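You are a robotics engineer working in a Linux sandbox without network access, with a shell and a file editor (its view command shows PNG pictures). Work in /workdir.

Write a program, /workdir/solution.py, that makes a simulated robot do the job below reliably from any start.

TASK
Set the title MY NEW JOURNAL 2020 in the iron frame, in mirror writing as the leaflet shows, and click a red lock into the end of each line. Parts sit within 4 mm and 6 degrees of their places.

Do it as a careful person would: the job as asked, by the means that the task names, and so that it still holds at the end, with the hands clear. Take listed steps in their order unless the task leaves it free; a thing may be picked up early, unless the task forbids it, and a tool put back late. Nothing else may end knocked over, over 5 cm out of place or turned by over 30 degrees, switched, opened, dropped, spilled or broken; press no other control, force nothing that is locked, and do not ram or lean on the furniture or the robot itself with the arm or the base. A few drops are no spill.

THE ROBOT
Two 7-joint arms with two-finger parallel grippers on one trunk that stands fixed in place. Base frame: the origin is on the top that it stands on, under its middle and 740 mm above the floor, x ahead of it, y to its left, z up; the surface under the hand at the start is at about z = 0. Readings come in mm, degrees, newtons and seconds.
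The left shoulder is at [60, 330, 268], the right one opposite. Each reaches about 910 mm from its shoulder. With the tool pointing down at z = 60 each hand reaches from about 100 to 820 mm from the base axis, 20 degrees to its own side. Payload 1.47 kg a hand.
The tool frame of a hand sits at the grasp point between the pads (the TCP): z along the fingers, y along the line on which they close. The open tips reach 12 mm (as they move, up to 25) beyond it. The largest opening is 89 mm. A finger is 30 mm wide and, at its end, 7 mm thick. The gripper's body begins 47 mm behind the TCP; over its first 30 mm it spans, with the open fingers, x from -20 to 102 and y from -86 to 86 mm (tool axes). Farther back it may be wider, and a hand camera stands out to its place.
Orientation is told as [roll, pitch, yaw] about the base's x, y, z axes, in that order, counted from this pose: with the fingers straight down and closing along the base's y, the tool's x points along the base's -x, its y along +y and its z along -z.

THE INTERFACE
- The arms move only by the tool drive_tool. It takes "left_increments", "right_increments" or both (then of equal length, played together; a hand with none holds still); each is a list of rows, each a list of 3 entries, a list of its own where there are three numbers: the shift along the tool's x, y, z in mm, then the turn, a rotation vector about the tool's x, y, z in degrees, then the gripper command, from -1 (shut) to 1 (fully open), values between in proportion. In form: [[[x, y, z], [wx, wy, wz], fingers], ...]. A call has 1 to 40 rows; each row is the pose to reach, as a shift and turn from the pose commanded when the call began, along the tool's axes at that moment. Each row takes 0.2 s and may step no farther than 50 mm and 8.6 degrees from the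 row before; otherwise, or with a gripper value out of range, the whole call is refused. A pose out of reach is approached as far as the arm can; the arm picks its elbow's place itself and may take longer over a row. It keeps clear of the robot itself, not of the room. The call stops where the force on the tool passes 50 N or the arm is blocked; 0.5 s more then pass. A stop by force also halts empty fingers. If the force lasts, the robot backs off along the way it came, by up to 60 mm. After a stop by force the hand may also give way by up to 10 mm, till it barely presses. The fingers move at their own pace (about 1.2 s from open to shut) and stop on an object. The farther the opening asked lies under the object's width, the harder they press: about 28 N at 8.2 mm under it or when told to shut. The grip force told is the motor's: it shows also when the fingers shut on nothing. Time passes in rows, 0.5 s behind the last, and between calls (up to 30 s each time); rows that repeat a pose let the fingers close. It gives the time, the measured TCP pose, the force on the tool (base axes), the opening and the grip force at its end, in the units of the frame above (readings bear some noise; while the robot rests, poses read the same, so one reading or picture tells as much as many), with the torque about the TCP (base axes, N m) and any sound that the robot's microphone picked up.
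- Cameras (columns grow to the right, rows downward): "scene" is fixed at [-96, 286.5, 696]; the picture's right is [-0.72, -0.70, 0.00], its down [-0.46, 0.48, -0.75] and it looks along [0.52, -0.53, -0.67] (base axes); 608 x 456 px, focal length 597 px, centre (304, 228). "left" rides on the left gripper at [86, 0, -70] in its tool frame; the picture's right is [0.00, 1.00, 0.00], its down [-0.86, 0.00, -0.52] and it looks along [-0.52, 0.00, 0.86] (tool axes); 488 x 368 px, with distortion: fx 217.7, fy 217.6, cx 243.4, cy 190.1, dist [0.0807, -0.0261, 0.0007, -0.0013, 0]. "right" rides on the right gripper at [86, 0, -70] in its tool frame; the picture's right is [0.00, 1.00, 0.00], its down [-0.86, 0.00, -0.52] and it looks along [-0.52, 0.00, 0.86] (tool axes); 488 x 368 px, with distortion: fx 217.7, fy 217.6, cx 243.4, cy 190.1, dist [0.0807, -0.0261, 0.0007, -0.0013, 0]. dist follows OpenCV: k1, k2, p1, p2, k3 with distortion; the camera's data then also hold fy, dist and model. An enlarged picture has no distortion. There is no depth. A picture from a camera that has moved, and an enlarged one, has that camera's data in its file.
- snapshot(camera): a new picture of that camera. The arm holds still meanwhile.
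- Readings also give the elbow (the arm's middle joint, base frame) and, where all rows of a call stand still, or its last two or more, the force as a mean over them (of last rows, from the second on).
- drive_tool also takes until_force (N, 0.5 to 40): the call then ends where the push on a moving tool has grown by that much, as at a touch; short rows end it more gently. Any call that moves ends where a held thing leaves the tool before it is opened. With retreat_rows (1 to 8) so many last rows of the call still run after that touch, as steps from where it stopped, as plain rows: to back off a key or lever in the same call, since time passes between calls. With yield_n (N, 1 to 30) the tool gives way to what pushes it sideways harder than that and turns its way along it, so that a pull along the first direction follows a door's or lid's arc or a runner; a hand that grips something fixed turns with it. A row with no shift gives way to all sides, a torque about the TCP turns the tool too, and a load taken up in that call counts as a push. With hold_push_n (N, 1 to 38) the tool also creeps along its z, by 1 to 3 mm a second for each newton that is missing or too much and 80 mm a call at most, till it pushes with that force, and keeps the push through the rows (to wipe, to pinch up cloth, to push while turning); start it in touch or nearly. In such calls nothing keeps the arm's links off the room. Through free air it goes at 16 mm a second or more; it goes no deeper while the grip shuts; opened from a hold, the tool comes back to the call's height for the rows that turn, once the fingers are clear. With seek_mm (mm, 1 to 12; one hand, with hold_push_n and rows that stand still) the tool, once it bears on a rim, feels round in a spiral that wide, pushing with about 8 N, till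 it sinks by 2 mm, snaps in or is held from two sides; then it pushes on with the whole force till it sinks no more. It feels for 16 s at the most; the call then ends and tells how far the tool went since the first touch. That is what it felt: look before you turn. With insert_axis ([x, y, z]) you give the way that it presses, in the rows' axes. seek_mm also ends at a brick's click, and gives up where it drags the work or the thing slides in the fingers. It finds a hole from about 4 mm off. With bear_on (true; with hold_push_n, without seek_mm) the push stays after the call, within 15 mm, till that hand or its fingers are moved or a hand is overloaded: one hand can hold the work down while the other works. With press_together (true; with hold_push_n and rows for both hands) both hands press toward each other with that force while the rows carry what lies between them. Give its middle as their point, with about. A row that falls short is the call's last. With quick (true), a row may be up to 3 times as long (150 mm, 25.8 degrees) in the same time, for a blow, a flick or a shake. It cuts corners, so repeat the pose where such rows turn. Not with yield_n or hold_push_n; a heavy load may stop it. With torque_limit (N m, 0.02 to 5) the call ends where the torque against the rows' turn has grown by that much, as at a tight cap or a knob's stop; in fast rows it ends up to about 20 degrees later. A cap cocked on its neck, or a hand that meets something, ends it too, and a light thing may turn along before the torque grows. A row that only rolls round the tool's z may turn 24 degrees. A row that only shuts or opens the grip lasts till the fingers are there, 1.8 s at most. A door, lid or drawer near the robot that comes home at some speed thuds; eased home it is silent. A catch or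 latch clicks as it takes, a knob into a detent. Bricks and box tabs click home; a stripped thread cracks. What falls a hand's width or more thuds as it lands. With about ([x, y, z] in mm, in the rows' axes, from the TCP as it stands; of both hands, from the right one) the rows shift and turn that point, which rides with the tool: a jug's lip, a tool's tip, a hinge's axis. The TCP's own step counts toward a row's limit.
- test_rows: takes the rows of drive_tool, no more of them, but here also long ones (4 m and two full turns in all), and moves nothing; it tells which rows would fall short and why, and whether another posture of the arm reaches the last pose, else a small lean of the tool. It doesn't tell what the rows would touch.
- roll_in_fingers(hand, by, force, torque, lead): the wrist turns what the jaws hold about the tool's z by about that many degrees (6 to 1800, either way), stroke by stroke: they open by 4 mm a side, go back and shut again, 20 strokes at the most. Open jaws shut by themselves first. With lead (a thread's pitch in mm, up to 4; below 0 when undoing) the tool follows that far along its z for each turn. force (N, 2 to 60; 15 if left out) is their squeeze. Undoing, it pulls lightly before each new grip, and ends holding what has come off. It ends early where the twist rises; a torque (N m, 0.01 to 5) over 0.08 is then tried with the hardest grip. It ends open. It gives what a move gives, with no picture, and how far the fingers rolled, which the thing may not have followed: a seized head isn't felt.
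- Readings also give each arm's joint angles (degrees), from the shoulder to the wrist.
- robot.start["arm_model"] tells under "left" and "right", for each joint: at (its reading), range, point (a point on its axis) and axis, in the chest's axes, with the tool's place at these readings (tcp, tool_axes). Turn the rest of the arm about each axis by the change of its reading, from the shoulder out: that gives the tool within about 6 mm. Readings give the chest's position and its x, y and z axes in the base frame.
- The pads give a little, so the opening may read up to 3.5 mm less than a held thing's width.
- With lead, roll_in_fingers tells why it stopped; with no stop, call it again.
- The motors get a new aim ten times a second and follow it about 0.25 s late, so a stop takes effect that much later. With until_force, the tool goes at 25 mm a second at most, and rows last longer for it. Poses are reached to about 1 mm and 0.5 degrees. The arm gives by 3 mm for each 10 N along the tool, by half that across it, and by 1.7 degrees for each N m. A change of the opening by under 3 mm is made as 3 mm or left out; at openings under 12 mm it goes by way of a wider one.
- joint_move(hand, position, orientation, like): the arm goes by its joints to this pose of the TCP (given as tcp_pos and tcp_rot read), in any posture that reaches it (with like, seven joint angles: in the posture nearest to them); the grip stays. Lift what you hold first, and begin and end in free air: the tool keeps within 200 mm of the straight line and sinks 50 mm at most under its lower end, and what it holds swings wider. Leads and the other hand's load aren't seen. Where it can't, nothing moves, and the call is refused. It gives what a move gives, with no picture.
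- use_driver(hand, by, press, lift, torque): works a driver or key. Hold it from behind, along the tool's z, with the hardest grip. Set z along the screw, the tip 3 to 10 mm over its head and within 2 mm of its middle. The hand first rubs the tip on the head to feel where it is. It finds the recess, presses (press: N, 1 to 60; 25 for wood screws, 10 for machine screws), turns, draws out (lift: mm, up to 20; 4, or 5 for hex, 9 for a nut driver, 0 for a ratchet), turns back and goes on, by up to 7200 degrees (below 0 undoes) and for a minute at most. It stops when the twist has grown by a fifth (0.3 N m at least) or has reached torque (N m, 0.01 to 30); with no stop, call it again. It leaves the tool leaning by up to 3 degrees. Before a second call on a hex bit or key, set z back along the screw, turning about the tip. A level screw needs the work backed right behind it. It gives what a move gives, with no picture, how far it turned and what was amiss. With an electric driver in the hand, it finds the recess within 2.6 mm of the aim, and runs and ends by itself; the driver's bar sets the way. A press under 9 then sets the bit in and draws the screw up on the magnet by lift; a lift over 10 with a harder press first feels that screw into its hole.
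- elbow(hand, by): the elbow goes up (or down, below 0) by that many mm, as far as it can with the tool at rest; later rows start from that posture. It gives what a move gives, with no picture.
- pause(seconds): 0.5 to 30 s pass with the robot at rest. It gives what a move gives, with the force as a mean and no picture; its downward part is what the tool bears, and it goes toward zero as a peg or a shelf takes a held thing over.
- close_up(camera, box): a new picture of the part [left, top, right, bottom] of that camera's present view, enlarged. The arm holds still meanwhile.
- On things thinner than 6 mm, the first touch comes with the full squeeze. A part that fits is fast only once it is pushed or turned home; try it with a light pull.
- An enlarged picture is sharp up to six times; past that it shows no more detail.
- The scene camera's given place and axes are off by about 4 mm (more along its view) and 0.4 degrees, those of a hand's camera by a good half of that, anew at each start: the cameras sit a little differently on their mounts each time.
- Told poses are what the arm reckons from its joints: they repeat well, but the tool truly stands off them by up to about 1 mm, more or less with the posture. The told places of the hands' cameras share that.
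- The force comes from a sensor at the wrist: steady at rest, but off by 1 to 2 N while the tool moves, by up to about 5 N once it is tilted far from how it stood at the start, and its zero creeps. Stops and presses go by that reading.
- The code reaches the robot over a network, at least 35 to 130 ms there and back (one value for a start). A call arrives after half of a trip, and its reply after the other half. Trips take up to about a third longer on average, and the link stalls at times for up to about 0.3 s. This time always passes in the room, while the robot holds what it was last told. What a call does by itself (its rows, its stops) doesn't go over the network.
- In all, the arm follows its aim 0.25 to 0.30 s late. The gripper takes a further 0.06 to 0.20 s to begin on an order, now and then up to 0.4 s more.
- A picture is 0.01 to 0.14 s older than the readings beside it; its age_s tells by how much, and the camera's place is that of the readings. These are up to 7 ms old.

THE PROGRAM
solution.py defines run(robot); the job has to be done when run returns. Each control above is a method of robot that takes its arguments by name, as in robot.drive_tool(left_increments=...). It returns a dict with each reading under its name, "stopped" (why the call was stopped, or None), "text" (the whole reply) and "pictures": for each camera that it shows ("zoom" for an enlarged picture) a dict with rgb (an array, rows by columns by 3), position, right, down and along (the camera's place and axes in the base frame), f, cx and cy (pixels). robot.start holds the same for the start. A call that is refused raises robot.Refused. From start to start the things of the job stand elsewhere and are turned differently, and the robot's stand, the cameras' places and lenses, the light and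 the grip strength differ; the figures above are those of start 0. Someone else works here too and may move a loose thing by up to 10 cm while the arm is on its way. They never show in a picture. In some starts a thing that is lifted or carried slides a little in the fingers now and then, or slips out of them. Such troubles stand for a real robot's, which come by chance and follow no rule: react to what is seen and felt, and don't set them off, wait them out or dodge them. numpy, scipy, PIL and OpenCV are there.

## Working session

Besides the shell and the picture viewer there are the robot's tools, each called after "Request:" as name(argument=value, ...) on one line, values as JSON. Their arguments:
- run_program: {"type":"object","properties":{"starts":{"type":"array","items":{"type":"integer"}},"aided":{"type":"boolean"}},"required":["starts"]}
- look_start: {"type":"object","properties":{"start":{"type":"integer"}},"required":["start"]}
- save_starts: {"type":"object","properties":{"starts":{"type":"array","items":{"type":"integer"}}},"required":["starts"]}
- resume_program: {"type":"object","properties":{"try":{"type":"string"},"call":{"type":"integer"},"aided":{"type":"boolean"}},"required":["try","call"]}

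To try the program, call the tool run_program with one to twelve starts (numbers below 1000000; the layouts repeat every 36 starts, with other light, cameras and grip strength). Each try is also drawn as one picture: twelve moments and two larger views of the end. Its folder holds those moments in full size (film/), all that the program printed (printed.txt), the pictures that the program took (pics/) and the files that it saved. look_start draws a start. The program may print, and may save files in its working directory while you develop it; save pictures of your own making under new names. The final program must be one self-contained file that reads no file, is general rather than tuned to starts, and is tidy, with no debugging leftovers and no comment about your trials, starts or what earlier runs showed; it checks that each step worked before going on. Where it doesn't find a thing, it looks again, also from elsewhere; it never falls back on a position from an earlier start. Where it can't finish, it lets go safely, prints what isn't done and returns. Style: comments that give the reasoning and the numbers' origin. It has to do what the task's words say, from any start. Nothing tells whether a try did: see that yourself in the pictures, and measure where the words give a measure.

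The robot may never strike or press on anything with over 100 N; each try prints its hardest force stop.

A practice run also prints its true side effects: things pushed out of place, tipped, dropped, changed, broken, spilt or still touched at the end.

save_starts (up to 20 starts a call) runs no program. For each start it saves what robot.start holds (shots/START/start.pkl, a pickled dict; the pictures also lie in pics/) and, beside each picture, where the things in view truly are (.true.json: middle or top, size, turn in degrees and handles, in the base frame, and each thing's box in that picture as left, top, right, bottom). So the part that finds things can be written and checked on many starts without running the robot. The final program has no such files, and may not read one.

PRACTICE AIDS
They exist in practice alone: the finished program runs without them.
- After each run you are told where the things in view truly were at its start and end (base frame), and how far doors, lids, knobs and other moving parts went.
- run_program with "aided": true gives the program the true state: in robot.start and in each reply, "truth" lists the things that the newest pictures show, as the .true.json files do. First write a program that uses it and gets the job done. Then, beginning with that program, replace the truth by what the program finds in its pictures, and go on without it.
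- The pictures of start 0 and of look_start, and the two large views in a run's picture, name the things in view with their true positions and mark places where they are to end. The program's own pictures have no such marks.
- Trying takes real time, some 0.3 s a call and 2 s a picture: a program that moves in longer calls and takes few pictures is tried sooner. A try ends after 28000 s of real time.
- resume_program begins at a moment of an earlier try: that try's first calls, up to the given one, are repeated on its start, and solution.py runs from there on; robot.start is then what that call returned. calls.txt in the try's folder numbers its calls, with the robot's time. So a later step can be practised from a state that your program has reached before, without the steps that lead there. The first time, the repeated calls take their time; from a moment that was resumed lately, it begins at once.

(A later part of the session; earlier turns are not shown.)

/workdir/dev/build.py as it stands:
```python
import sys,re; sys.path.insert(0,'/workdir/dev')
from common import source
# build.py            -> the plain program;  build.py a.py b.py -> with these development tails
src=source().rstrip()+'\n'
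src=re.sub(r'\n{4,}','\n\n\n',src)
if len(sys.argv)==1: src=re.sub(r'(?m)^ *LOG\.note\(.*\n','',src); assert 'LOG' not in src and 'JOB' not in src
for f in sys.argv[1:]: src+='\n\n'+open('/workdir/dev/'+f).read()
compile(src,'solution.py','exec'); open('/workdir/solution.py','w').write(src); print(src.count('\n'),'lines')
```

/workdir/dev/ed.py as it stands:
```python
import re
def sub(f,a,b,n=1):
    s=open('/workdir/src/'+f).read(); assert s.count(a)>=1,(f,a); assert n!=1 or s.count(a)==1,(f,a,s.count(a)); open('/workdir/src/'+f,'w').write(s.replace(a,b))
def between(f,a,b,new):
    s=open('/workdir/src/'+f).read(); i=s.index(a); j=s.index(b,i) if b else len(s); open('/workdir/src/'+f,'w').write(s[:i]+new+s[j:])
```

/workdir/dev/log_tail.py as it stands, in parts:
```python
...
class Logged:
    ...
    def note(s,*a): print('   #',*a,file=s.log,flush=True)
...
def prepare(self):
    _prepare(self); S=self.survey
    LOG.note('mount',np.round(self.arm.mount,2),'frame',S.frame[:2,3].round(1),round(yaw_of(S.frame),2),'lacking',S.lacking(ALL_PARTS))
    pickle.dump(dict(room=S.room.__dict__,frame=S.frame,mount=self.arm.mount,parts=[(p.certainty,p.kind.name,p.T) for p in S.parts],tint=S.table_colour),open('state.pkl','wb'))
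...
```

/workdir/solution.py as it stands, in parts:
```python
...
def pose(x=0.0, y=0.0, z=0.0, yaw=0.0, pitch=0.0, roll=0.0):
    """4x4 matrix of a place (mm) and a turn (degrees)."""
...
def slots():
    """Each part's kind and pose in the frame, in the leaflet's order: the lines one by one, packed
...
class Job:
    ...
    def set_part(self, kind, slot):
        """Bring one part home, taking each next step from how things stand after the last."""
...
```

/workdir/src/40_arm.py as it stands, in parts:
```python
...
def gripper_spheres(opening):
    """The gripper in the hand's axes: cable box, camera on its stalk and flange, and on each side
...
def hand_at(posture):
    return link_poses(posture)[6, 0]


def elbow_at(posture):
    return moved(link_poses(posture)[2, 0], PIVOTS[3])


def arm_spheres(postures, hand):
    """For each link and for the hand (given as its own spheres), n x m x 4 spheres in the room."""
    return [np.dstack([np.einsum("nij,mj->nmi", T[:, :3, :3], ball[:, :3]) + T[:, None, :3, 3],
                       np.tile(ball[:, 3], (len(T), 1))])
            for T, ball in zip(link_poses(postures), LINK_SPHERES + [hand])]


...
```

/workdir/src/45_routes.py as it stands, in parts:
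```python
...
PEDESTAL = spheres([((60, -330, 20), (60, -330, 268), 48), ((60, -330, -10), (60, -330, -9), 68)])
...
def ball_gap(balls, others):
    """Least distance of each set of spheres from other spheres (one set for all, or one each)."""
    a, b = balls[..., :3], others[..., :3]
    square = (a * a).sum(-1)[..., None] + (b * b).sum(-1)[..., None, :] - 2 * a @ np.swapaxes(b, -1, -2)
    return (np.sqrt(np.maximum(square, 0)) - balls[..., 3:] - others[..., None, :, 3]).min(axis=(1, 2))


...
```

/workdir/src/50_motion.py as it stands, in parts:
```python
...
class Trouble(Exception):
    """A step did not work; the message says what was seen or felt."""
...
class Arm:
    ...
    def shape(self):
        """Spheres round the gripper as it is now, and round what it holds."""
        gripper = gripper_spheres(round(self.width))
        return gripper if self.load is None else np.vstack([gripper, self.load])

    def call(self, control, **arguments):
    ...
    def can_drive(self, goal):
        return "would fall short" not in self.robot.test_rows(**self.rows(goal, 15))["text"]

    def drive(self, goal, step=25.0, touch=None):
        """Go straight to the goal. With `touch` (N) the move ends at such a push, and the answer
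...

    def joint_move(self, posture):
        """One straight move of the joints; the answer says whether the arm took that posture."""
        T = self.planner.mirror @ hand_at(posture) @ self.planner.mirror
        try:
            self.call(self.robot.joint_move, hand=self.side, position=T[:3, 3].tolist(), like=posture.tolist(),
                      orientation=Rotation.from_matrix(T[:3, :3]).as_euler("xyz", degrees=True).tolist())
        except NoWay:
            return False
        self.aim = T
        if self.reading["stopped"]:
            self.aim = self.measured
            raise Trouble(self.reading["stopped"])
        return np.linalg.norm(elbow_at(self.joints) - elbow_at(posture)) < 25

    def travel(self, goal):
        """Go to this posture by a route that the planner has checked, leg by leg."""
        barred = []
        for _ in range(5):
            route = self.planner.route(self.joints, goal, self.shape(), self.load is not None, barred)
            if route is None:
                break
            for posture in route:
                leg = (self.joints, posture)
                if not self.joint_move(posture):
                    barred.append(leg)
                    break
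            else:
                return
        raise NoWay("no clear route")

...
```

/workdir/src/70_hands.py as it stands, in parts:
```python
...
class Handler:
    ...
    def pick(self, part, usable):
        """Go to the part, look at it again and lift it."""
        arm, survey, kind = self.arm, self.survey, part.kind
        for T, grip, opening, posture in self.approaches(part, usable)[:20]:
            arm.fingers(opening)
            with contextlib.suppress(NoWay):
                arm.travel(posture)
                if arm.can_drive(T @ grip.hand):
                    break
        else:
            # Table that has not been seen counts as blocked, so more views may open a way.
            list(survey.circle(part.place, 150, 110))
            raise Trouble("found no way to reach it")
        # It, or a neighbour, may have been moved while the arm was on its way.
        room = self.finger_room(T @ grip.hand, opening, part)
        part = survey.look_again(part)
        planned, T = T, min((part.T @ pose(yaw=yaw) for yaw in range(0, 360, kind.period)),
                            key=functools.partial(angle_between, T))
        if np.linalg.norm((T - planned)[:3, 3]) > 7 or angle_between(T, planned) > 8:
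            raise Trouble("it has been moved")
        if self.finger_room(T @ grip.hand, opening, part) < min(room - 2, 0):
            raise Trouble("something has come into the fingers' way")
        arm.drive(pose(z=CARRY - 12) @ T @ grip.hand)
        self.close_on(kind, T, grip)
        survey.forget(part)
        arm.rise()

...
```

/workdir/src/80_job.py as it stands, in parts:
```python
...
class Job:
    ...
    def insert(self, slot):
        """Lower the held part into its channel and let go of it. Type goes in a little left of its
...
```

```bash
cd /workdir; sed -n '255,345p' runs/026_start26/calls.txt | awk '{printf "%s:%s:%s ",$1,$2,substr($4,1,5)}'; echo; grep -h REFUSED runs/0*/log.txt | cut -c1-330 | sed 's/^[0-9]* //' | awk '{print substr($0,1,170)}' | sed 's/{.*//' | sort | uniq -c | sort -rn | head; grep -h "REFUSED" runs/02*/log.txt runs/019*/log.txt | sed 's/.*{/{/' | head -20
```

```text
255:361.0:test_ 256:365.8:drive 257:367.6:drive 258:368.7:drive 259:369.9:drive 260:371.9:drive 261:373.4:joint 262:373.5:test_ 263:374.6:pause 264:374.6:close 265:375.7:drive 266:379.4:drive 267:380.8:drive 268:382.0:drive 269:385.4:joint 270:386.4:pause 271:386.5:close 272:387.7:pause 273:387.8:snaps 274:390.6:drive 275:393.6:drive 276:398.1:drive 277:399.6:drive 278:400.4:drive 279:402.2:drive 280:403.7:drive 281:404.7:drive 282:405.8:pause 283:405.8:close 284:407.0:drive 285:409.1:joint 286:409.2:test_ 287:410.3:pause 288:410.4:close 289:411.3:drive 290:415.1:drive 291:416.5:drive 292:417.7:drive 293:419.8:joint 294:420.9:pause 295:420.9:close 296:422.0:pause 297:422.1:snaps 298:424.8:drive 299:427.8:drive 300:432.4:drive 301:433.2:drive 302:435.3:drive 303:436.3:drive 304:437.3:drive 305:438.4:pause 306:438.4:close 307:441.8:drive 308:443.7:joint 309:445.0:joint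 310:446.2:joint 311:447.4:joint 312:448.5:drive 313:449.9:joint 314:451.1:joint 315:452.4:joint 316:453.6:joint 317:454.7:drive 318:457.0:joint 319:458.6:joint 320:459.8:joint 321:461.4:joint 322:463.1:joint 323:464.5:joint 324:466.2:joint 325:467.4:joint 326:468.5:drive 327:470.2:joint 328:472.0:joint 329:473.2:joint 330:475.0:joint 331:476.4:joint 332:477.9:joint 333:479.0:drive 334:480.1:joint 335:481.6:joint 336:483.1:joint 337:484.4:joint 338:485.6:drive 339:487.5:joint 340:488.8:joint 341:490.0:joint 342:491.4:joint 343:492.5:drive 344:493.7:joint 345:494.9:joint 
    286 joint_move REFUSED it found no way there; nothing moved 
      1 drive_tool REFUSED 1.1573033707865168 is not a number from -1 to 1 
{'position': [244.1, 70.4, 75.0], 'like': [71.1, 4.3, -13.3, 152.0, 134.9, 36.4, -158.6], 'orientation': [0.0, 55.0, -92.1]}
{'position': [215.0, 20.0, 97.0], 'like': [17.5, -4.2, 30.8, 152.4, 74.3, 47.0, -143.4], 'orientation': [7.4, 44.1, -46.5]}
{'position': [215.0, 20.0, 97.0], 'like': [17.5, -4.2, 30.8, 152.4, 74.3, 47.0, -143.4], 'orientation': [7.4, 44.1, -46.5]}
{'position': [269.2, -259.3, 339.5], 'like': [128.0, 70.0, -149.0, 134.8, 30.5, 109.3, 150.6], 'orientation': [-0.3, 0.2, 0.0]}
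{'position': [-137.1, 135.0, 100.0], 'like': [-1.2, -48.9, 102.7, 114.8, 54.3, 64.8, -103.0], 'orientation': [0.0, 0.0, -0.0]}
{'position': [-137.1, 135.0, 100.0], 'like': [-1.2, -48.9, 102.7, 114.8, 54.3, 64.8, -103.0], 'orientation': [0.0, 0.0, -0.0]}
{'position': [-171.9, 189.1, 233.7], 'like': [6.0, -47.9, 90.2, 105.8, 49.1, 63.5, -96.2], 'orientation': [15.7, -1.7, 0.3]}
{'position': [-207.0, 216.1, 401.4], 'like': [9.9, -43.9, 80.7, 91.9, 41.2, 63.3, -87.8], 'orientation': [31.8, -1.1, -0.1]}
{'position': [-137.1, 135.0, 250.0], 'like': [4.0, -41.9, 87.1, 103.3, 42.4, 82.0, -97.0], 'orientation': [0.0, 0.0, -0.0]}
{'position': [-74.8, 139.8, 100.0], 'like': [-5.9, -91.7, 77.5, 115.9, 86.0, 102.0, 103.0], 'orientation': [-0.0, 0.0, 135.0]}
{'position': [-98.9, 138.3, 103.4], 'like': [-2.4, -79.2, 84.0, 114.2, 77.2, 91.3, -3.5], 'orientation': [0.5, -0.4, -113.8]}
{'position': [-116.4, 137.1, 103.6], 'like': [-0.6, -71.2, 88.6, 113.5, 71.6, 84.1, -56.2], 'orientation': [0.0, -0.6, -57.1]}
{'position': [-85.1, 139.2, 140.2], 'like': [-3.8, -77.9, 79.4, 113.2, 74.4, 95.0, 51.0], 'orientation': [0.4, 0.1, -169.8]}
{'position': [-137.8, 135.7, 250.8], 'like': [0.7, -58.0, 78.3, 101.2, 56.2, 93.8, -105.2], 'orientation': [-0.0, -0.2, 0.2]}
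{'position': [-117.4, 87.6, 100.0], 'like': [9.7, -46.0, 95.8, 126.3, 54.1, 62.0, -150.0], 'orientation': [-0.0, -0.0, 45.0]}
{'position': [-124.4, 114.3, 103.4], 'like': [5.3, -59.1, 92.9, 119.5, 63.8, 72.6, -130.9], 'orientation': [0.5, -0.2, 21.4]}
{'position': [-124.4, 114.3, 250.4], 'like': [8.2, -50.8, 78.0, 108.3, 49.4, 86.9, -124.9], 'orientation': [0.5, -0.2, 21.4]}
{'position': [-137.8, 135.7, 250.8], 'like': [0.7, -58.0, 78.3, 101.2, 56.2, 93.8, -105.2], 'orientation': [-0.0, -0.2, 0.2]}
{'position': [-117.4, 87.6, 100.0], 'like': [9.7, -46.0, 95.8, 126.3, 54.1, 62.0, -150.0], 'orientation': [-0.0, -0.0, 45.0]}
{'position': [-117.4, 87.6, 100.0], 'like': [9.3, -75.2, 84.3, 124.0, 74.6, 86.4, -160.0], 'orientation': [0.0, 0.0, 45.0]}
```

```bash
cd /workdir; cp solution.py dev/solution_026.py; cat > dev/x_base.py <<'E'
def run(robot):
    global JOB
    job=JOB=Job(robot); job.prepare(); LOG.cap=LOG.n+60
    kind,slot=[s for s in slots() if s[0].name=='U'][0]
    LOG.note('PART U'); job.set_part(kind,slots()[6][1]@pose(-1.9))
E
python3 dev/build.py x_base.py log_tail.py
```

```text
1966 lines
```

Request:
run_program(starts=[26])

```text
start 26: the program ran to its end; ended at 121 s after 123 calls; force stops 0; side effects: none; picture: runs/027_start26/film.png
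truly, at the start (base frame, mm): iron type frame middle [354.0, -369.0, 9.0], turned -85.0 degrees; letter m block middle [202.0, -243.0, 12.0], turned 35.0 degrees; letter y block middle [417.0, -650.0, 12.0], turned 68.0 degrees; star block middle [123.0, -605.0, 12.0], turned -128.0 degrees; letter n block middle [365.0, -80.0, 12.0], turned 87.0 degrees; letter e block middle [255.0, -198.0, 12.0], turned 67.0 degrees; letter w block middle [341.0, -227.0, 12.0], turned 165.0 degrees; letter j block middle [148.0, -262.0, 12.0], turned -117.0 degrees; letter o block middle [239.0, -112.0, 12.0], turned -73.0 degrees; letter u block middle [112.0, -398.0, 12.0], turned -23.0 degrees; letter r block middle [103.0, -94.0, 12.0], turned -80.0 degrees; letter n block middle [576.0, -104.0, 12.0], turned -156.0 degrees; letter a block middle [91.0, -510.0, 12.0], turned -28.0 degrees; letter l block middle [285.0, -550.0, 12.0], turned -101.0 degrees; figure two block middle [475.0, -370.0, 12.0], turned -51.0 degrees; figure nought block middle [321.0, -663.0, 12.0], turned 157.0 degrees
truly, at the end (base frame, mm): iron type frame middle [354.0, -369.0, 9.0], turned -85.0 degrees; letter m block middle [202.0, -243.0, 12.0], turned 35.0 degrees; letter y block middle [417.0, -650.0, 12.0], turned 68.0 degrees; star block middle [123.0, -605.0, 12.0], turned -128.0 degrees; letter n block middle [365.0, -80.0, 12.0], turned 87.0 degrees; letter e block middle [255.0, -198.0, 12.0], turned 67.0 degrees; letter w block middle [341.0, -227.0, 12.0], turned 165.0 degrees; letter j block middle [148.0, -262.0, 12.0], turned -117.0 degrees; letter o block middle [239.0, -112.0, 12.0], turned -73.0 degrees; letter u block middle [112.0, -398.0, 12.0], turned -23.0 degrees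; letter r block middle [103.0, -94.0, 12.0], turned -80.0 degrees; letter n block middle [576.0, -104.0, 12.0], turned -156.0 degrees; letter a block middle [91.0, -510.0, 12.0], turned -28.0 degrees; letter l block middle [285.0, -550.0, 12.0], turned -101.0 degrees; figure two block middle [475.0, -370.0, 12.0], turned -51.0 degrees; figure nought block middle [321.0, -663.0, 12.0], turned 157.0 degrees
  ^^^^^^^^^^^^^^^^^^^^^^^^^^^^^^^^^^^^^^^^^^^^^^^^^^^^^^^^^^^^^^^^^^^^^^^^^^^^^^^^^^^
  File "solution.py", line 965, in call
    self.reading = control(**arguments)
                   ~~~~~~~^^^^^^^^^^^^^
  File "solution.py", line 1936, in f
    if s.n>s.cap or time.time()-s.t0>2000: raise RuntimeError('cap')
                                           ^^^^^^^^^^^^^^^^^^^^^^^^^
RuntimeError: cap

calls 124 real 114 s cpu 22
```

```bash
cd /workdir; awk '/PART U/{f=1} f' runs/027_start26/log.txt | cut -c1-190 | head -48
```

```text
   # PART U
64 drive t78 [567.2,-145.2,309.8] [0.0,0.1,-160.1] F[0.0,0.1,-0.1] w39.2 by[-0.0,0.0,-0.0] q[20,12,1,89,0,79,0]
65 joint t82 [260.5,-465.3,138.9] [-27.0,14.9,-70.6] F[-0.5,0.3,0.0] w39.2 q[28,-20,-52,144,-21,81,-121] dq[-1,0,1,0,0,0,0]
66 joint_move REFUSED it found no way there; nothing moved {'position': [132.4, -405.0, 78.2], 'like': [31.8, -32.2, -69.6, 162.0, -28.6, 83.3, -161.1], 'orientation': [-0.0, 45.0, -22.9]}
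67 joint t83 [192.9,-445.0,111.2] [-20.7,31.8,-52.0] F[-0.7,0.0,0.1] w39.2 q[30,-27,-60,153,-25,83,-141] dq[-1,1,1,0,0,0,-1]
68 joint_move REFUSED it found no way there; nothing moved {'position': [132.4, -405.0, 78.2], 'like': [31.8, -32.2, -69.6, 162.0, -28.6, 83.3, -161.1], 'orientation': [-0.0, 45.0, -22.9]}
69 joint t84 [185.2,-376.9,228.7] [-0.2,44.6,-23.1] F[-0.9,-0.4,0.6] w39.2 q[34,-41,-48,145,-11,109,-152] dq[0,0,1,0,0,0,0]
70 joint_move REFUSED it found no way there; nothing moved {'position': [132.4, -405.0, 78.2], 'like': [31.8, -32.2, -69.6, 162.0, -28.6, 83.3, -161.1], 'orientation': [-0.0, 45.0, -22.9]}
71 joint t86 [168.3,-398.7,303.2] [-1.1,44.8,-24.8] F[-0.6,-0.2,0.0] w39.2 q[31,-45,-43,135,-9,123,-149] dq[0,0,0,0,0,0,0]
72 joint_move REFUSED it found no way there; nothing moved {'position': [132.4, -405.0, 78.2], 'like': [31.8, -32.2, -69.6, 162.0, -28.6, 83.3, -161.1], 'orientation': [-0.0, 45.0, -22.9]}
73 joint t87 [155.4,-412.8,137.2] [-2.1,45.4,-26.1] F[-0.5,-0.4,0.3] w39.2 q[31,-38,-61,154,-23,96,-157] dq[0,1,0,0,0,0,0]
74 joint_move REFUSED it found no way there; nothing moved {'position': [132.4, -405.0, 78.2], 'like': [31.8, -32.2, -69.6, 162.0, -28.6, 83.3, -161.1], 'orientation': [-0.0, 45.0, -22.9]}
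75 drive t88 [155.5,-412.9,137.2] [-2.1,45.2,-25.8] F[-0.6,-0.2,0.7] w33.2 by[-0.0,0.0,-0.0] q[30,-37,-61,154,-23,96,-158]
76 joint_move REFUSED it found no way there; nothing moved {'position': [132.4, -405.0, 78.2], 'like': [31.8, -32.2, -69.6, 162.0, -28.6, 83.3, -161.1], 'orientation': [-0.0, 45.0, -22.9]}
77 joint t89 [185.4,-377.0,228.2] [-0.1,44.8,-22.9] F[-0.7,-0.4,0.2] w33.2 q[34,-41,-48,145,-11,109,-152] dq[0,0,0,0,0,0,0]
78 joint_move REFUSED it found no way there; nothing moved {'position': [132.4, -405.0, 78.2], 'like': [31.8, -32.2, -69.6, 162.0, -28.6, 83.3, -161.1], 'orientation': [-0.0, 45.0, -22.9]}
79 joint t90 [168.3,-399.0,302.9] [-1.3,44.7,-24.9] F[-0.7,-0.3,0.1] w33.2 q[31,-45,-43,135,-9,123,-149] dq[0,0,0,0,0,0,0]
80 joint_move REFUSED it found no way there; nothing moved {'position': [132.4, -405.0, 78.2], 'like': [31.8, -32.2, -69.6, 162.0, -28.6, 83.3, -161.1], 'orientation': [-0.0, 45.0, -22.9]}
81 joint t92 [219.9,-367.1,353.1] [-1.4,44.7,-24.7] F[-0.7,-0.4,0.5] w33.2 q[35,-34,-41,122,-1,125,-148] dq[2,-1,-1,0,0,0,1]
82 joint_move REFUSED it found no way there; nothing moved {'position': [132.4, -405.0, 78.2], 'like': [31.8, -32.2, -69.6, 162.0, -28.6, 83.3, -161.1], 'orientation': [-0.0, 45.0, -22.9]}
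83 joint t93 [271.0,-335.8,402.5] [-1.4,44.7,-24.8] F[-0.8,-0.4,0.3] w33.2 q[43,-22,-45,107,6,129,-147] dq[-1,0,1,0,0,0,-1]
84 joint_move REFUSED it found no way there; nothing moved {'position': [132.4, -405.0, 78.2], 'like': [31.8, -32.2, -69.6, 162.0, -28.6, 83.3, -161.1], 'orientation': [-0.0, 45.0, -22.9]}
85 drive t94 [271.1,-335.7,402.4] [-1.4,44.8,-24.8] F[-0.9,-0.5,0.3] w39.2 by[-0.0,0.0,-0.0] q[42,-22,-44,107,6,129,-147]
86 joint_move REFUSED it found no way there; nothing moved {'position': [129.3, -403.7, 79.0], 'like': [-36.0, -28.5, 3.0, 171.3, -5.1, 71.7, -7.8], 'orientation': [0.0, -35.0, 157.1]}
87 joint t96 [244.2,-373.1,244.0] [-36.9,1.8,-116.1] F[-0.6,-0.3,0.5] w39.2 q[3,-26,-20,138,1,102,-77] dq[0,0,0,0,0,0,0]
88 joint_move REFUSED it found no way there; nothing moved {'position': [129.3, -403.7, 79.0], 'like': [-36.0, -28.5, 3.0, 171.3, -5.1, 71.7, -7.8], 'orientation': [0.0, -35.0, 157.1]}
89 joint t98 [200.2,-394.4,164.4] [-26.5,-22.9,-154.3] F[-0.5,-0.3,0.3] w39.2 q[-17,-28,-8,154,-2,88,-43] dq[1,0,-1,0,0,0,0]
90 joint_move REFUSED it found no way there; nothing moved {'position': [129.3, -403.7, 79.0], 'like': [-36.0, -28.5, 3.0, 171.3, -5.1, 71.7, -7.8], 'orientation': [0.0, -35.0, 157.1]}
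91 joint t99 [168.7,-401.9,124.1] [-15.2,-31.3,-177.2] F[-0.3,-0.4,0.3] w39.2 q[-24,-29,-5,162,-4,81,-24] dq[0,0,0,0,0,0,0]
92 joint_move REFUSED it found no way there; nothing moved {'position': [129.3, -403.7, 79.0], 'like': [-36.0, -28.5, 3.0, 171.3, -5.1, 71.7, -7.8], 'orientation': [0.0, -35.0, 157.1]}
93 joint t100 [140.0,-404.1,130.7] [-4.2,-34.5,163.6] F[-0.5,-0.3,0.2] w39.2 q[-32,-36,0,166,-5,85,-12] dq[1,0,-1,0,0,0,0]
94 joint_move REFUSED it found no way there; nothing moved {'position': [129.3, -403.7, 79.0], 'like': [-36.0, -28.5, 3.0, 171.3, -5.1, 71.7, -7.8], 'orientation': [0.0, -35.0, 157.1]}
95 drive t102 [139.8,-404.2,130.3] [-4.2,-34.6,163.7] F[-0.6,-0.4,0.4] w33.2 by[-0.0,0.0,-0.0] q[-32,-36,-1,166,-5,85,-12]
96 joint_move REFUSED it found no way there; nothing moved {'position': [129.3, -403.7, 79.0], 'like': [-36.0, -28.5, 3.0, 171.3, -5.1, 71.7, -7.8], 'orientation': [0.0, -35.0, 157.1]}
97 joint t103 [276.9,-537.9,119.7] [0.0,-0.4,147.4] F[0.0,0.0,0.1] w33.2 q[-44,-24,0,160,0,45,-11] dq[1,1,-1,0,-1,0,0]
98 joint_move REFUSED it found no way there; nothing moved {'position': [129.3, -403.7, 79.0], 'like': [-36.0, -28.5, 3.0, 171.3, -5.1, 71.7, -7.8], 'orientation': [0.0, -35.0, 157.1]}
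99 joint t104 [246.1,-498.6,149.1] [0.0,-8.9,149.9] F[-0.2,-0.2,0.1] w33.2 q[-41,-31,0,158,-2,63,-10] dq[-1,0,1,0,0,0,0]
100 joint_move REFUSED it found no way there; nothing moved {'position': [129.3, -403.7, 79.0], 'like': [-36.0, -28.5, 3.0, 171.3, -5.1, 71.7, -7.8], 'orientation': [0.0, -35.0, 157.1]}
101 joint t106 [279.6,-534.7,247.2] [0.1,0.1,145.2] F[0.0,0.2,-0.1] w33.2 q[-43,-35,0,145,0,70,-8] dq[-1,0,0,0,0,0,0]
102 joint_move REFUSED it found no way there; nothing moved {'position': [129.3, -403.7, 79.0], 'like': [-36.0, -28.5, 3.0, 171.3, -5.1, 71.7, -7.8], 'orientation': [0.0, -35.0, 157.1]}
103 joint t107 [218.8,-469.4,202.6] [0.6,-17.3,150.7] F[-0.2,0.2,0.2] w33.2 q[-38,-36,0,151,-3,82,-8] dq[1,0,-1,0,0,0,0]
104 joint_move REFUSED it found no way there; nothing moved {'position': [129.3, -403.7, 79.0], 'like': [-36.0, -28.5, 3.0, 171.3, -5.1, 71.7, -7.8], 'orientation': [0.0, -35.0, 157.1]}
105 drive t108 [219.0,-469.6,202.7] [0.5,-17.3,150.6] F[-0.4,-0.2,0.1] w39.2 by[-0.0,0.0,-0.0] q[-37,-36,0,151,-3,82,-8]
106 joint_move REFUSED it found no way there; nothing moved {'position': [129.9, -403.9, 78.2], 'like': [32.1, -34.3, -70.4, 162.4, -29.9, 84.3, -159.7], 'orientation': [-0.0, 45.0, -22.9]}
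107 joint t110 [185.9,-442.9,143.2] [-28.2,3.3,-118.5] F[-0.4,-0.3,0.4] w39.2 q[-2,-35,-36,157,-17,83,-84] dq[0,0,0,0,0,0,0]
108 joint_move REFUSED it found no way there; nothing moved {'position': [129.9, -403.9, 78.2], 'like': [32.1, -34.3, -70.4, 162.4, -29.9, 84.3, -159.7], 'orientation': [-0.0, 45.0, -22.9]}
109 joint t112 [161.9,-422.6,113.6] [-25.6,27.0,-76.4] F[-0.7,-0.3,0.4] w39.2 q[14,-35,-52,159,-23,85,-122] dq[-1,0,1,0,1,0,-1]
110 joint_move REFUSED it found no way there; nothing moved {'position': [129.9, -403.9, 78.2], 'like': [32.1, -34.3, -70.4, 162.4, -29.9, 84.3, -159.7], 'orientation': [-0.0, 45.0, -22.9]}
```

```bash
cd /workdir; cat > /tmp/e.py <<'E'
import sys; sys.path.insert(0,'/workdir/dev')
from ed import *
between('50_motion.py','''    def joint_move(self, posture):''','''    def travel(self, goal):''','''    def joint_move(self, posture):
        """One straight move of the joints; the answer says whether the arm took that posture. Near
        its own body the robot refuses such moves sooner than rows, so a refused one is halved, down
        to a piece so short that rows go the same way."""
        T = self.planner.mirror @ hand_at(posture) @ self.planner.mirror
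        try:
            self.call(self.robot.joint_move, hand=self.side, position=T[:3, 3].tolist(), like=posture.tolist(),
                      orientation=Rotation.from_matrix(T[:3, :3]).as_euler("xyz", degrees=True).tolist())
        except NoWay:
            if np.abs(posture - self.joints).max() > 14:
                return self.joint_move((self.joints + posture) / 2) and self.joint_move(posture)
            if not self.can_drive(T):
                return False
            self.drive(T, step=15)
        self.aim = T
        if self.reading["stopped"]:
            self.aim = self.measured
            raise Trouble(self.reading["stopped"])
        return np.linalg.norm(elbow_at(self.joints) - elbow_at(posture)) < 25

''')
sub('70_hands.py','''                if arm.can_drive(T @ grip.hand):
                    break
''','''                if arm.can_drive(T @ grip.hand):
                    break
            self.failed.append(T @ grip.hand)
''')
E
python3 /tmp/e.py; sed -i 's/LOG.n+60/LOG.n+150/' dev/x_base.py; python3 dev/build.py x_base.py log_tail.py
```

```text
1973 lines
```

```bash
cd /workdir; cat > /tmp/e.py <<'E'
import sys; sys.path.insert(0,'/workdir/dev')
from ed import *
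sub('50_motion.py','def joint_move(self, posture):','def joint_move(self, posture, halvings=4):')
sub('50_motion.py','''                return self.joint_move((self.joints + posture) / 2) and self.joint_move(posture)
''','''                return halvings > 0 and all(self.joint_move(stop, halvings - 1)
                                            for stop in ((self.joints + posture) / 2, posture))
''')
E
python3 /tmp/e.py; python3 dev/build.py x_base.py log_tail.py
```

```text
1974 lines
```

Request:
run_program(starts=[26])

```text
start 26: the program ran to its end; ended at 150 s after 209 calls; force stops 0; side effects: none; picture: runs/028_start26/film.png
truly, at the start (base frame, mm): iron type frame middle [354.0, -369.0, 9.0], turned -85.0 degrees; letter m block middle [202.0, -243.0, 12.0], turned 35.0 degrees; letter y block middle [417.0, -650.0, 12.0], turned 68.0 degrees; star block middle [123.0, -605.0, 12.0], turned -128.0 degrees; letter n block middle [365.0, -80.0, 12.0], turned 87.0 degrees; letter e block middle [255.0, -198.0, 12.0], turned 67.0 degrees; letter w block middle [341.0, -227.0, 12.0], turned 165.0 degrees; letter j block middle [148.0, -262.0, 12.0], turned -117.0 degrees; letter o block middle [239.0, -112.0, 12.0], turned -73.0 degrees; letter u block middle [112.0, -398.0, 12.0], turned -23.0 degrees; letter r block middle [103.0, -94.0, 12.0], turned -80.0 degrees; letter n block middle [576.0, -104.0, 12.0], turned -156.0 degrees; letter a block middle [91.0, -510.0, 12.0], turned -28.0 degrees; letter l block middle [285.0, -550.0, 12.0], turned -101.0 degrees; figure two block middle [475.0, -370.0, 12.0], turned -51.0 degrees; figure nought block middle [321.0, -663.0, 12.0], turned 157.0 degrees
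truly, at the end (base frame, mm): iron type frame middle [354.0, -369.0, 9.0], turned -85.0 degrees; letter m block middle [202.0, -243.0, 12.0], turned 35.0 degrees; letter y block middle [417.0, -650.0, 12.0], turned 68.0 degrees; star block middle [123.0, -605.0, 12.0], turned -128.0 degrees; letter n block middle [365.0, -80.0, 12.0], turned 87.0 degrees; letter e block middle [255.0, -198.0, 12.0], turned 67.0 degrees; letter w block middle [341.0, -227.0, 12.0], turned 165.0 degrees; letter j block middle [148.0, -262.0, 12.0], turned -117.0 degrees; letter o block middle [239.0, -112.0, 12.0], turned -73.0 degrees; letter r block middle [103.0, -94.0, 12.0], turned -80.0 degrees; letter n block middle [576.0, -104.0, 12.0], turned -156.0 degrees; letter a block middle [91.0, -510.0, 12.0], turned -28.0 degrees; letter l block middle [285.0, -550.0, 12.0], turned -101.0 degrees; figure two block middle [475.0, -370.0, 12.0], turned -51.0 degrees; figure nought block middle [321.0, -663.0, 12.0], turned 157.0 degrees; figure two block middle [462.0, -88.0, 12.0], turned -122.0 degrees
  ^^^^^^^^^^^^^^^^^^^^^^^^^^^^^^^^^^^^^^^^^^^^^^^^^^^^^^^^^^^^^^^^^^^^^^^^^^^^^^^^^^^
  File "solution.py", line 965, in call
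    self.reading = control(**arguments)
                   ~~~~~~~^^^^^^^^^^^^^
  File "solution.py", line 1944, in f
    if s.n>s.cap or time.time()-s.t0>2000: raise RuntimeError('cap')
                                           ^^^^^^^^^^^^^^^^^^^^^^^^^
RuntimeError: cap

calls 210 real 139 s cpu 22
```

```bash
cd /workdir; awk '/PART U/{f=1} f' runs/028_start26/log.txt | sed "s/it found no way there; nothing moved//; s/, 'orient.*//" | cut -c1-210 | head -70
```

```text
   # PART U
60 drive t77 [567.7,-145.2,309.4] [0.0,0.2,-160.2] F[-0.1,0.0,0.1] w39.2 by[-0.0,0.0,-0.0] q[19,12,1,89,0,79,0]
61 joint t80 [395.1,-437.6,233.9] [-16.2,-10.1,-101.9] F[-0.3,-0.1,0.2] w39.2 q[24,-11,-33,124,-15,83,-80] dq[-1,0,1,0,0,0,0]
62 joint_move REFUSED  {'position': [132.5, -405.3, 78.2], 'like': [33.6, -34.5, -71.5, 161.8, -30.2, 84.4, -159.4]
63 joint t82 [259.9,-469.9,153.0] [-26.3,14.4,-70.9] F[-0.6,-0.1,0.3] w39.2 q[28,-23,-52,143,-22,84,-120] dq[-2,0,1,0,0,0,-1]
64 joint_move REFUSED  {'position': [132.5, -405.3, 78.2], 'like': [33.6, -34.5, -71.5, 161.8, -30.2, 84.4, -159.4]
65 joint t83 [193.9,-448.4,111.7] [-20.2,31.4,-52.2] F[-0.6,-0.1,0.3] w39.2 q[30,-28,-61,153,-26,84,-140] dq[-1,0,1,0,0,0,-1]
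66 joint_move REFUSED  {'position': [132.5, -405.3, 78.2], 'like': [33.6, -34.5, -71.5, 161.8, -30.2, 84.4, -159.4]
67 joint t84 [162.8,-429.0,93.2] [-12.5,39.4,-39.4] F[-0.4,-0.2,0.2] w39.2 q[31,-31,-66,157,-28,84,-150] dq[0,1,0,0,1,0,-1]
68 joint_move REFUSED  {'position': [132.5, -405.3, 78.2], 'like': [33.6, -34.5, -71.5, 161.8, -30.2, 84.4, -159.4]
69 test_ right hand would fall short: row 3 (row 3: the arm would meet the robot's body; short by 11.0 mm and 4.0 degrees; no clear posture reaches the last pose from here)
70 joint_move REFUSED  {'position': [132.5, -405.3, 78.2], 'like': [33.6, -34.5, -71.5, 161.8, -30.2, 84.4, -159.4]
71 test_ right hand would fall short: row 3 (row 3: the arm would meet the robot's body; short by 11.0 mm and 4.0 degrees; no clear posture reaches the last pose from here)
72 joint t85 [185.0,-376.8,227.9] [-0.2,44.8,-23.0] F[-0.8,-0.2,0.3] w39.2 q[36,-43,-50,144,-11,109,-150] dq[0,0,0,0,0,0,0]
73 joint_move REFUSED  {'position': [132.5, -405.3, 78.2], 'like': [33.6, -34.5, -71.5, 161.8, -30.2, 84.4, -159.4]
74 joint t86 [168.0,-398.2,146.7] [-1.6,45.3,-24.9] F[-0.7,-0.3,0.4] w39.2 q[35,-39,-61,153,-21,97,-155] dq[0,0,0,0,0,0,0]
75 joint_move REFUSED  {'position': [132.5, -405.3, 78.2], 'like': [33.6, -34.5, -71.5, 161.8, -30.2, 84.4, -159.4]
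76 test_ right hand would fall short: row 5,6 (row 5: the arm would meet the robot's body; short by 12.0 mm and 0.0 degrees; no clear posture reaches the last pose from here)
77 joint_move REFUSED  {'position': [132.5, -405.3, 78.2], 'like': [33.6, -34.5, -71.5, 161.8, -30.2, 84.4, -159.4]
78 test_ right hand would fall short: row 5,6 (row 5: the arm would meet the robot's body; short by 12.0 mm and 0.0 degrees; no clear posture reaches the last pose from here)
79 joint t88 [218.9,-367.4,296.6] [-1.8,44.9,-25.0] F[-0.8,-0.5,0.1] w39.2 q[41,-37,-48,131,-5,117,-146] dq[0,0,0,0,0,0,0]
80 joint_move REFUSED  {'position': [132.5, -405.3, 78.2], 'like': [33.6, -34.5, -71.5, 161.8, -30.2, 84.4, -159.4]
81 joint t89 [191.5,-405.9,175.8] [-4.3,45.2,-28.8] F[-0.6,-0.3,0.4] w39.2 q[37,-36,-59,147,-17,101,-153] dq[0,0,-1,0,0,0,0]
82 joint_move REFUSED  {'position': [132.5, -405.3, 78.2], 'like': [33.6, -34.5, -71.5, 161.8, -30.2, 84.4, -159.4]
83 joint t90 [163.8,-411.8,123.0] [-3.2,45.1,-26.8] F[-0.5,-0.4,0.3] w39.2 q[36,-35,-66,154,-24,93,-156] dq[0,0,0,0,0,0,0]
84 joint_move REFUSED  {'position': [132.5, -405.3, 78.2], 'like': [33.6, -34.5, -71.5, 161.8, -30.2, 84.4, -159.4]
85 test_ right hand would fall short: row 3,4 (row 3: the arm would meet the robot's body; short by 7.0 mm and 0.0 degrees; no clear posture reaches the last pose from here)
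86 drive t92 [164.0,-411.9,123.1] [-3.3,45.0,-26.9] F[-0.5,-0.4,0.2] w33.2 by[0.0,0.0,0.0] q[36,-36,-66,154,-24,93,-156]
87 joint_move REFUSED  {'position': [132.5, -405.3, 78.2], 'like': [33.6, -34.5, -71.5, 161.8, -30.2, 84.4, -159.4]
88 test_ right hand would fall short: row 3,4 (row 3: the arm would meet the robot's body; short by 6.0 mm and 0.0 degrees; no clear posture reaches the last pose from here)
89 joint t93 [186.1,-377.4,228.9] [-0.4,44.7,-23.0] F[-0.9,-0.4,0.4] w33.2 q[36,-43,-50,144,-11,109,-150] dq[0,0,0,0,0,0,0]
90 joint_move REFUSED  {'position': [132.5, -405.3, 78.2], 'like': [33.6, -34.5, -71.5, 161.8, -30.2, 84.4, -159.4]
91 joint t94 [168.4,-399.5,146.9] [-1.3,45.3,-24.7] F[-0.7,-0.5,0.4] w33.2 q[35,-39,-61,153,-21,97,-154] dq[0,0,0,0,0,0,0]
92 joint_move REFUSED  {'position': [132.5, -405.3, 78.2], 'like': [33.6, -34.5, -71.5, 161.8, -30.2, 84.4, -159.4]
93 test_ right hand would fall short: row 5,6 (row 5: the arm would meet the robot's body; short by 11.0 mm and 0.0 degrees; no clear posture reaches the last pose from here)
94 joint t95 [219.1,-367.8,296.6] [-1.7,44.8,-24.9] F[-0.7,-0.3,0.4] w33.2 q[41,-37,-48,131,-5,117,-147] dq[-1,0,1,0,0,0,0]
95 joint_move REFUSED  {'position': [132.5, -405.3, 78.2], 'like': [33.6, -34.5, -71.5, 161.8, -30.2, 84.4, -159.4]
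96 joint t97 [191.6,-407.2,176.1] [-4.8,45.0,-29.0] F[-0.7,-0.4,0.4] w33.2 q[37,-36,-59,147,-17,101,-153] dq[1,0,0,0,0,0,0]
97 joint_move REFUSED  {'position': [132.5, -405.3, 78.2], 'like': [33.6, -34.5, -71.5, 161.8, -30.2, 84.4, -159.4]
98 joint t98 [163.1,-412.5,123.6] [-3.5,45.2,-27.3] F[-0.5,-0.4,0.3] w33.2 q[35,-35,-66,154,-24,93,-156] dq[0,0,0,0,0,0,0]
99 joint_move REFUSED  {'position': [132.5, -405.3, 78.2], 'like': [33.6, -34.5, -71.5, 161.8, -30.2, 84.4, -159.4]
100 test_ right hand would fall short: row 3,4 (row 3: the arm would meet the robot's body; short by 6.0 mm and 0.0 degrees; no clear posture reaches the last pose from here)
101 joint t100 [360.7,-329.5,330.3] [0.0,0.0,-29.8] F[0.0,0.0,0.0] w33.2 q[0,-35,0,131,0,84,-150] dq[2,0,-2,0,-1,0,1]
102 joint_move REFUSED  {'position': [132.5, -405.3, 78.2], 'like': [33.6, -34.5, -71.5, 161.8, -30.2, 84.4, -159.4]
103 joint t102 [271.6,-422.0,191.7] [-3.3,20.4,-31.6] F[-0.3,0.0,0.2] w33.2 q[18,-35,-37,147,-16,84,-154] dq[0,0,0,0,0,0,0]
104 joint_move REFUSED  {'position': [132.5, -405.3, 78.2], 'like': [33.6, -34.5, -71.5, 161.8, -30.2, 84.4, -159.4]
105 joint t103 [206.0,-424.9,125.8] [-3.1,32.7,-28.6] F[-0.9,-0.2,0.4] w33.2 q[26,-35,-54,154,-23,84,-157] dq[0,0,0,0,0,0,-1]
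106 joint_move REFUSED  {'position': [132.5, -405.3, 78.2], 'like': [33.6, -34.5, -71.5, 161.8, -30.2, 84.4, -159.4]
107 joint t104 [169.8,-416.8,99.1] [-1.8,38.8,-26.0] F[-0.7,-0.4,0.4] w33.2 q[30,-34,-63,158,-26,84,-158] dq[-1,0,1,0,0,0,-1]
108 joint_move REFUSED  {'position': [132.5, -405.3, 78.2], 'like': [33.6, -34.5, -71.5, 161.8, -30.2, 84.4, -159.4]
109 test_ right hand would fall short: row 3 (row 3: the arm would meet the robot's body; short by 12.0 mm and 2.0 degrees; no clear posture reaches the last pose from here)
110 joint t105 [160.6,-414.3,243.8] [-1.4,40.1,-25.2] F[-0.5,-0.6,0.3] w33.2 q[23,-48,-43,145,-16,114,-155] dq[0,0,0,0,0,0,0]
111 joint_move REFUSED  {'position': [132.5, -405.3, 78.2], 'like': [33.6, -34.5, -71.5, 161.8, -30.2, 84.4, -159.4]
112 joint t106 [159.5,-416.9,154.2] [-1.4,43.0,-24.8] F[-0.9,-0.4,0.4] w33.2 q[28,-41,-57,153,-23,99,-157] dq[0,0,0,0,0,0,0]
113 joint_move REFUSED  {'position': [132.5, -405.3, 78.2], 'like': [33.6, -34.5, -71.5, 161.8, -30.2, 84.4, -159.4]
114 joint t107 [147.9,-412.2,113.8] [-0.9,44.2,-23.9] F[-0.8,-0.3,0.5] w33.2 q[31,-38,-64,158,-27,92,-158] dq[-1,1,1,0,1,0,-1]
115 joint_move REFUSED  {'position': [132.5, -405.3, 78.2], 'like': [33.6, -34.5, -71.5, 161.8, -30.2, 84.4, -159.4]
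116 test_ right hand would fall short: row 2,3 (row 2: the arm would meet the robot's body; short by 8.0 mm and 0.0 degrees; no clear posture reaches the last pose from here)
117 drive t109 [147.9,-412.3,113.9] [-0.9,44.1,-23.9] F[-0.9,-0.3,0.4] w39.2 by[-0.0,-0.0,-0.0] q[30,-37,-63,158,-26,91,-159]
118 joint_move REFUSED  {'position': [129.3, -403.9, 79.0], 'like': [-32.0, -28.4, -1.6, 171.3, -7.1, 71.9, -6.2]
119 joint t111 [150.4,-405.5,109.6] [-35.6,0.5,-113.2] F[-0.3,-0.4,0.4] w39.2 q[-1,-33,-32,165,-17,82,-83] dq[0,0,0,0,0,0,0]
120 joint_move REFUSED  {'position': [129.3, -403.9, 79.0], 'like': [-32.0, -28.4, -1.6, 171.3, -7.1, 71.9, -6.2]
121 joint_move REFUSED  {'position': [143.3, -404.8, 96.7], 'like': [-16.7, -30.7, -16.8, 168.0, -11.8, 76.7, -44.3]
122 joint t112 [147.5,-404.6,103.2] [-32.7,-12.3,-131.7] F[-0.6,-0.2,0.3] w39.2 q[-9,-32,-24,166,-14,79,-63] dq[0,0,0,0,0,0,0]
123 joint_move REFUSED  {'position': [143.3, -404.8, 96.7], 'like': [-16.7, -30.7, -16.8, 168.0, -11.8, 76.7, -44.3]
124 joint t114 [145.3,-404.4,100.4] [-29.9,-18.4,-141.8] F[-0.7,0.2,0.4] w39.2 q[-13,-31,-20,167,-13,78,-54] dq[0,0,0,0,0,0,0]
125 joint_move REFUSED  {'position': [143.3, -404.8, 96.7], 'like': [-16.7, -30.7, -16.8, 168.0, -11.8, 76.7, -44.3]
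126 test_ right hand would fall short: row 2,3 (row 2: the arm would meet the robot's body; short by 2.0 mm and 4.0 degrees; no clear posture reaches the last pose from here; it d
127 joint_move REFUSED  {'position': [129.3, -403.9, 79.0], 'like': [-32.0, -28.4, -1.6, 171.3, -7.1, 71.9, -6.2]
128 joint_move REFUSED  {'position': [138.8, -404.3, 90.4], 'like': [-22.3, -29.8, -11.0, 169.2, -10.0, 74.9, -29.9]
```

```bash
cd /workdir; grep -h "test_" runs/028_start26/log.txt | cut -d' ' -f2- | sed 's/[0-9.]\+/N/g' | sort | uniq -c; grep -n "" runs/028_start26/log.txt | tail -n 62 | grep -v REFUSED | cut -c1-170 | grep -v "^[0-9]*: *File\|\^\^" | head -40; cat > dev/t_self.py <<'E'
import sys; sys.path.insert(0,'/workdir/dev')
from t_grips import *
def show(q,op,tag):
    L=arm_spheres(np.array(q,float),gripper_spheres(op))
    base={'ped':PEDESTAL[None,:-2],'fl':PEDESTAL[None,-2:],'l0':L[0],'l1':L[1],'l2':L[2]}
    out=[]
    for n,a in (('l4',L[4][:,3:]),('l5',L[5]),('hand',L[6])):
        for m,b in base.items():
            g=ball_gap(a,b)[0]
            if g<60:
                i=np.argmin([ball_gap(a[:,k:k+1],b)[0] for k in range(a.shape[1])])
                out.append('%s-%s %.0f%s'%(n,m,g,gripper_spheres(op)[i] if n=='hand' else ''))
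    print(tag,np.round(q),hand_at(np.array(q,float))[:3,3],*out)
A=np.array([33.6,-34.5,-71.5,161.8,-30.2,84.4,-159.4])
for q,d,op in [([31,-31,-66,157,-28,84,-150],11,39),([35,-39,-61,153,-21,97,-155],12,39),([36,-35,-66,154,-24,93,-156],7,39),([30,-34,-63,158,-26,84,-158],12,33),([31,-38,-64,158,-27,92,-158],8,33)]:
    q=np.array(q,float); D=np.linalg.norm(hand_at(q)[:3,3]-hand_at(A)[:3,3]); show(A+(q-A)*d/D,op,'edge')
show(A,39,'A'); show([-13,-31,-20,167,-13,78,-54],39,'okB'); show([-16.7,-30.7,-16.8,168,-11.8,76.7,-44.3],39,'edgeB'); show([-32,-36,0,166,-5,85,-12],39,'okC')
E
python3 dev/t_self.py
```

```text
      5 test_ right hand would fall short: row N (row N: the arm would meet the robot's body; short by N mm and N degrees; no clear posture reaches the last pose from here)
      1 test_ right hand would fall short: row N (row N: the arm would meet the robot's body; short by N mm and N degrees; no clear posture reaches the last pose from here; it does
     14 test_ right hand would fall short: row N,N (row N: the arm would meet the robot's body; short by N mm and N degrees; no clear posture reaches the last pose from here)
      5 test_ right hand would fall short: row N,N (row N: the arm would meet the robot's body; short by N mm and N degrees; no clear posture reaches the last pose from here; it d
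      1 test_ right hand would fall short: row N,N,N (row N: the arm would meet the robot's body; short by N mm and N degrees; no clear posture reaches the last pose from here)
      2 test_ right hand would fall short: row N,N,N (row N: the arm would meet the robot's body; short by N mm and N degrees; no clear posture reaches the last pose from here; i
218:    self.reading = control(**arguments)
221:    try: r=getattr(s._r,name)(**kw)
228:Refused: it found no way there; nothing moved
229:
230:The above exception was the direct cause of the following exception:
231:
232:Traceback (most recent call last):
234:    self.call(self.robot.joint_move, hand=self.side, position=T[:3, 3].tolist(), like=posture.tolist(),
236:              orientation=Rotation.from_matrix(T[:3, :3]).as_euler("xyz", degrees=True).tolist())
239:    raise NoWay(str(refusal)) from refusal
240:<run_path>.NoWay: it found no way there; nothing moved
241:
242:During handling of the above exception, another exception occurred:
243:
244:Traceback (most recent call last):
246:    try: _run(LOG)
249:    LOG.note('PART U'); job.set_part(kind,slots()[6][1]@pose(-1.9))
252:    handler.pick(part, usable)
255:    arm.travel(posture)
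258:    if not self.joint_move(posture):
261:    return halvings > 0 and all(self.joint_move(stop, halvings - 1)
263:                                for stop in ((self.joints + posture) / 2, posture))
266:    return halvings > 0 and all(self.joint_move(stop, halvings - 1)
269:    self.call(self.robot.joint_move, hand=self.side, position=T[:3, 3].tolist(), like=posture.tolist(),
271:              orientation=Rotation.from_matrix(T[:3, :3]).as_euler("xyz", degrees=True).tolist())
274:    self.reading = control(**arguments)
277:    if s.n>s.cap or time.time()-s.t0>2000: raise RuntimeError('cap')
279:RuntimeError: cap
edge [  33.  -34.  -70.  161.  -30.   84. -157.] [ 140. -413.   82.] hand-ped 34[-12.  23. -22.   4.] hand-fl 47[-12.  23. -22.   4.] hand-l0 45[-92.   6.  82.  21.]
edge [  34.  -35.  -70.  160.  -29.   86. -159.] [ 139. -406.   88.] hand-ped 28[-12.  23. -22.   4.] hand-fl 48[ -4.  23. -22.   4.] hand-l0 40[-92.   6.  82.  21.]
edge [  34.  -35.  -71.  161.  -29.   85. -159.] [ 137. -407.   83.] hand-ped 27[-12.  23. -22.   4.] hand-fl 44[ -4.  23. -22.   4.] hand-l0 42[-92.   6.  82.  21.]
edge [  33.  -34.  -69.  161.  -29.   84. -159.] [ 143. -409.   83.] hand-ped 34[-12.  20. -22.   4.] hand-fl 48[-12.  20. -22.   4.] hand-l0 44[-92.   6.  82.  21.]
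edge [  33.  -35.  -70.  161.  -30.   86. -159.] [ 136. -407.   85.] hand-ped 27[-12.  20. -22.   4.] hand-fl 45[ -4.  20. -22.   4.] hand-l0 40[-92.   6.  82.  21.]
A [  34.  -34.  -72.  162.  -30.   84. -159.] [ 133. -405.   78.] hand-ped 22[-12.  23. -22.   4.] hand-fl 37[ -8.  23. -22.   4.] hand-l0 42[-92.   6.  82.  21.]
okB [-13 -31 -20 167 -13  78 -54] [ 146. -406.  101.] hand-ped 31[  9. -26. -10.   8.] hand-fl 60[-12. -23. -22.   4.]
edgeB [-17. -31. -17. 168. -12.  77. -44.] [ 143. -405.   97.] hand-ped 29[  9. -26. -10.   8.] hand-fl 55[ -4. -23. -22.   4.]
okC [-32 -36   0 166  -5  85 -12] [ 137. -403.  130.] hand-ped 24[ 12. -23. -22.   4.]
```

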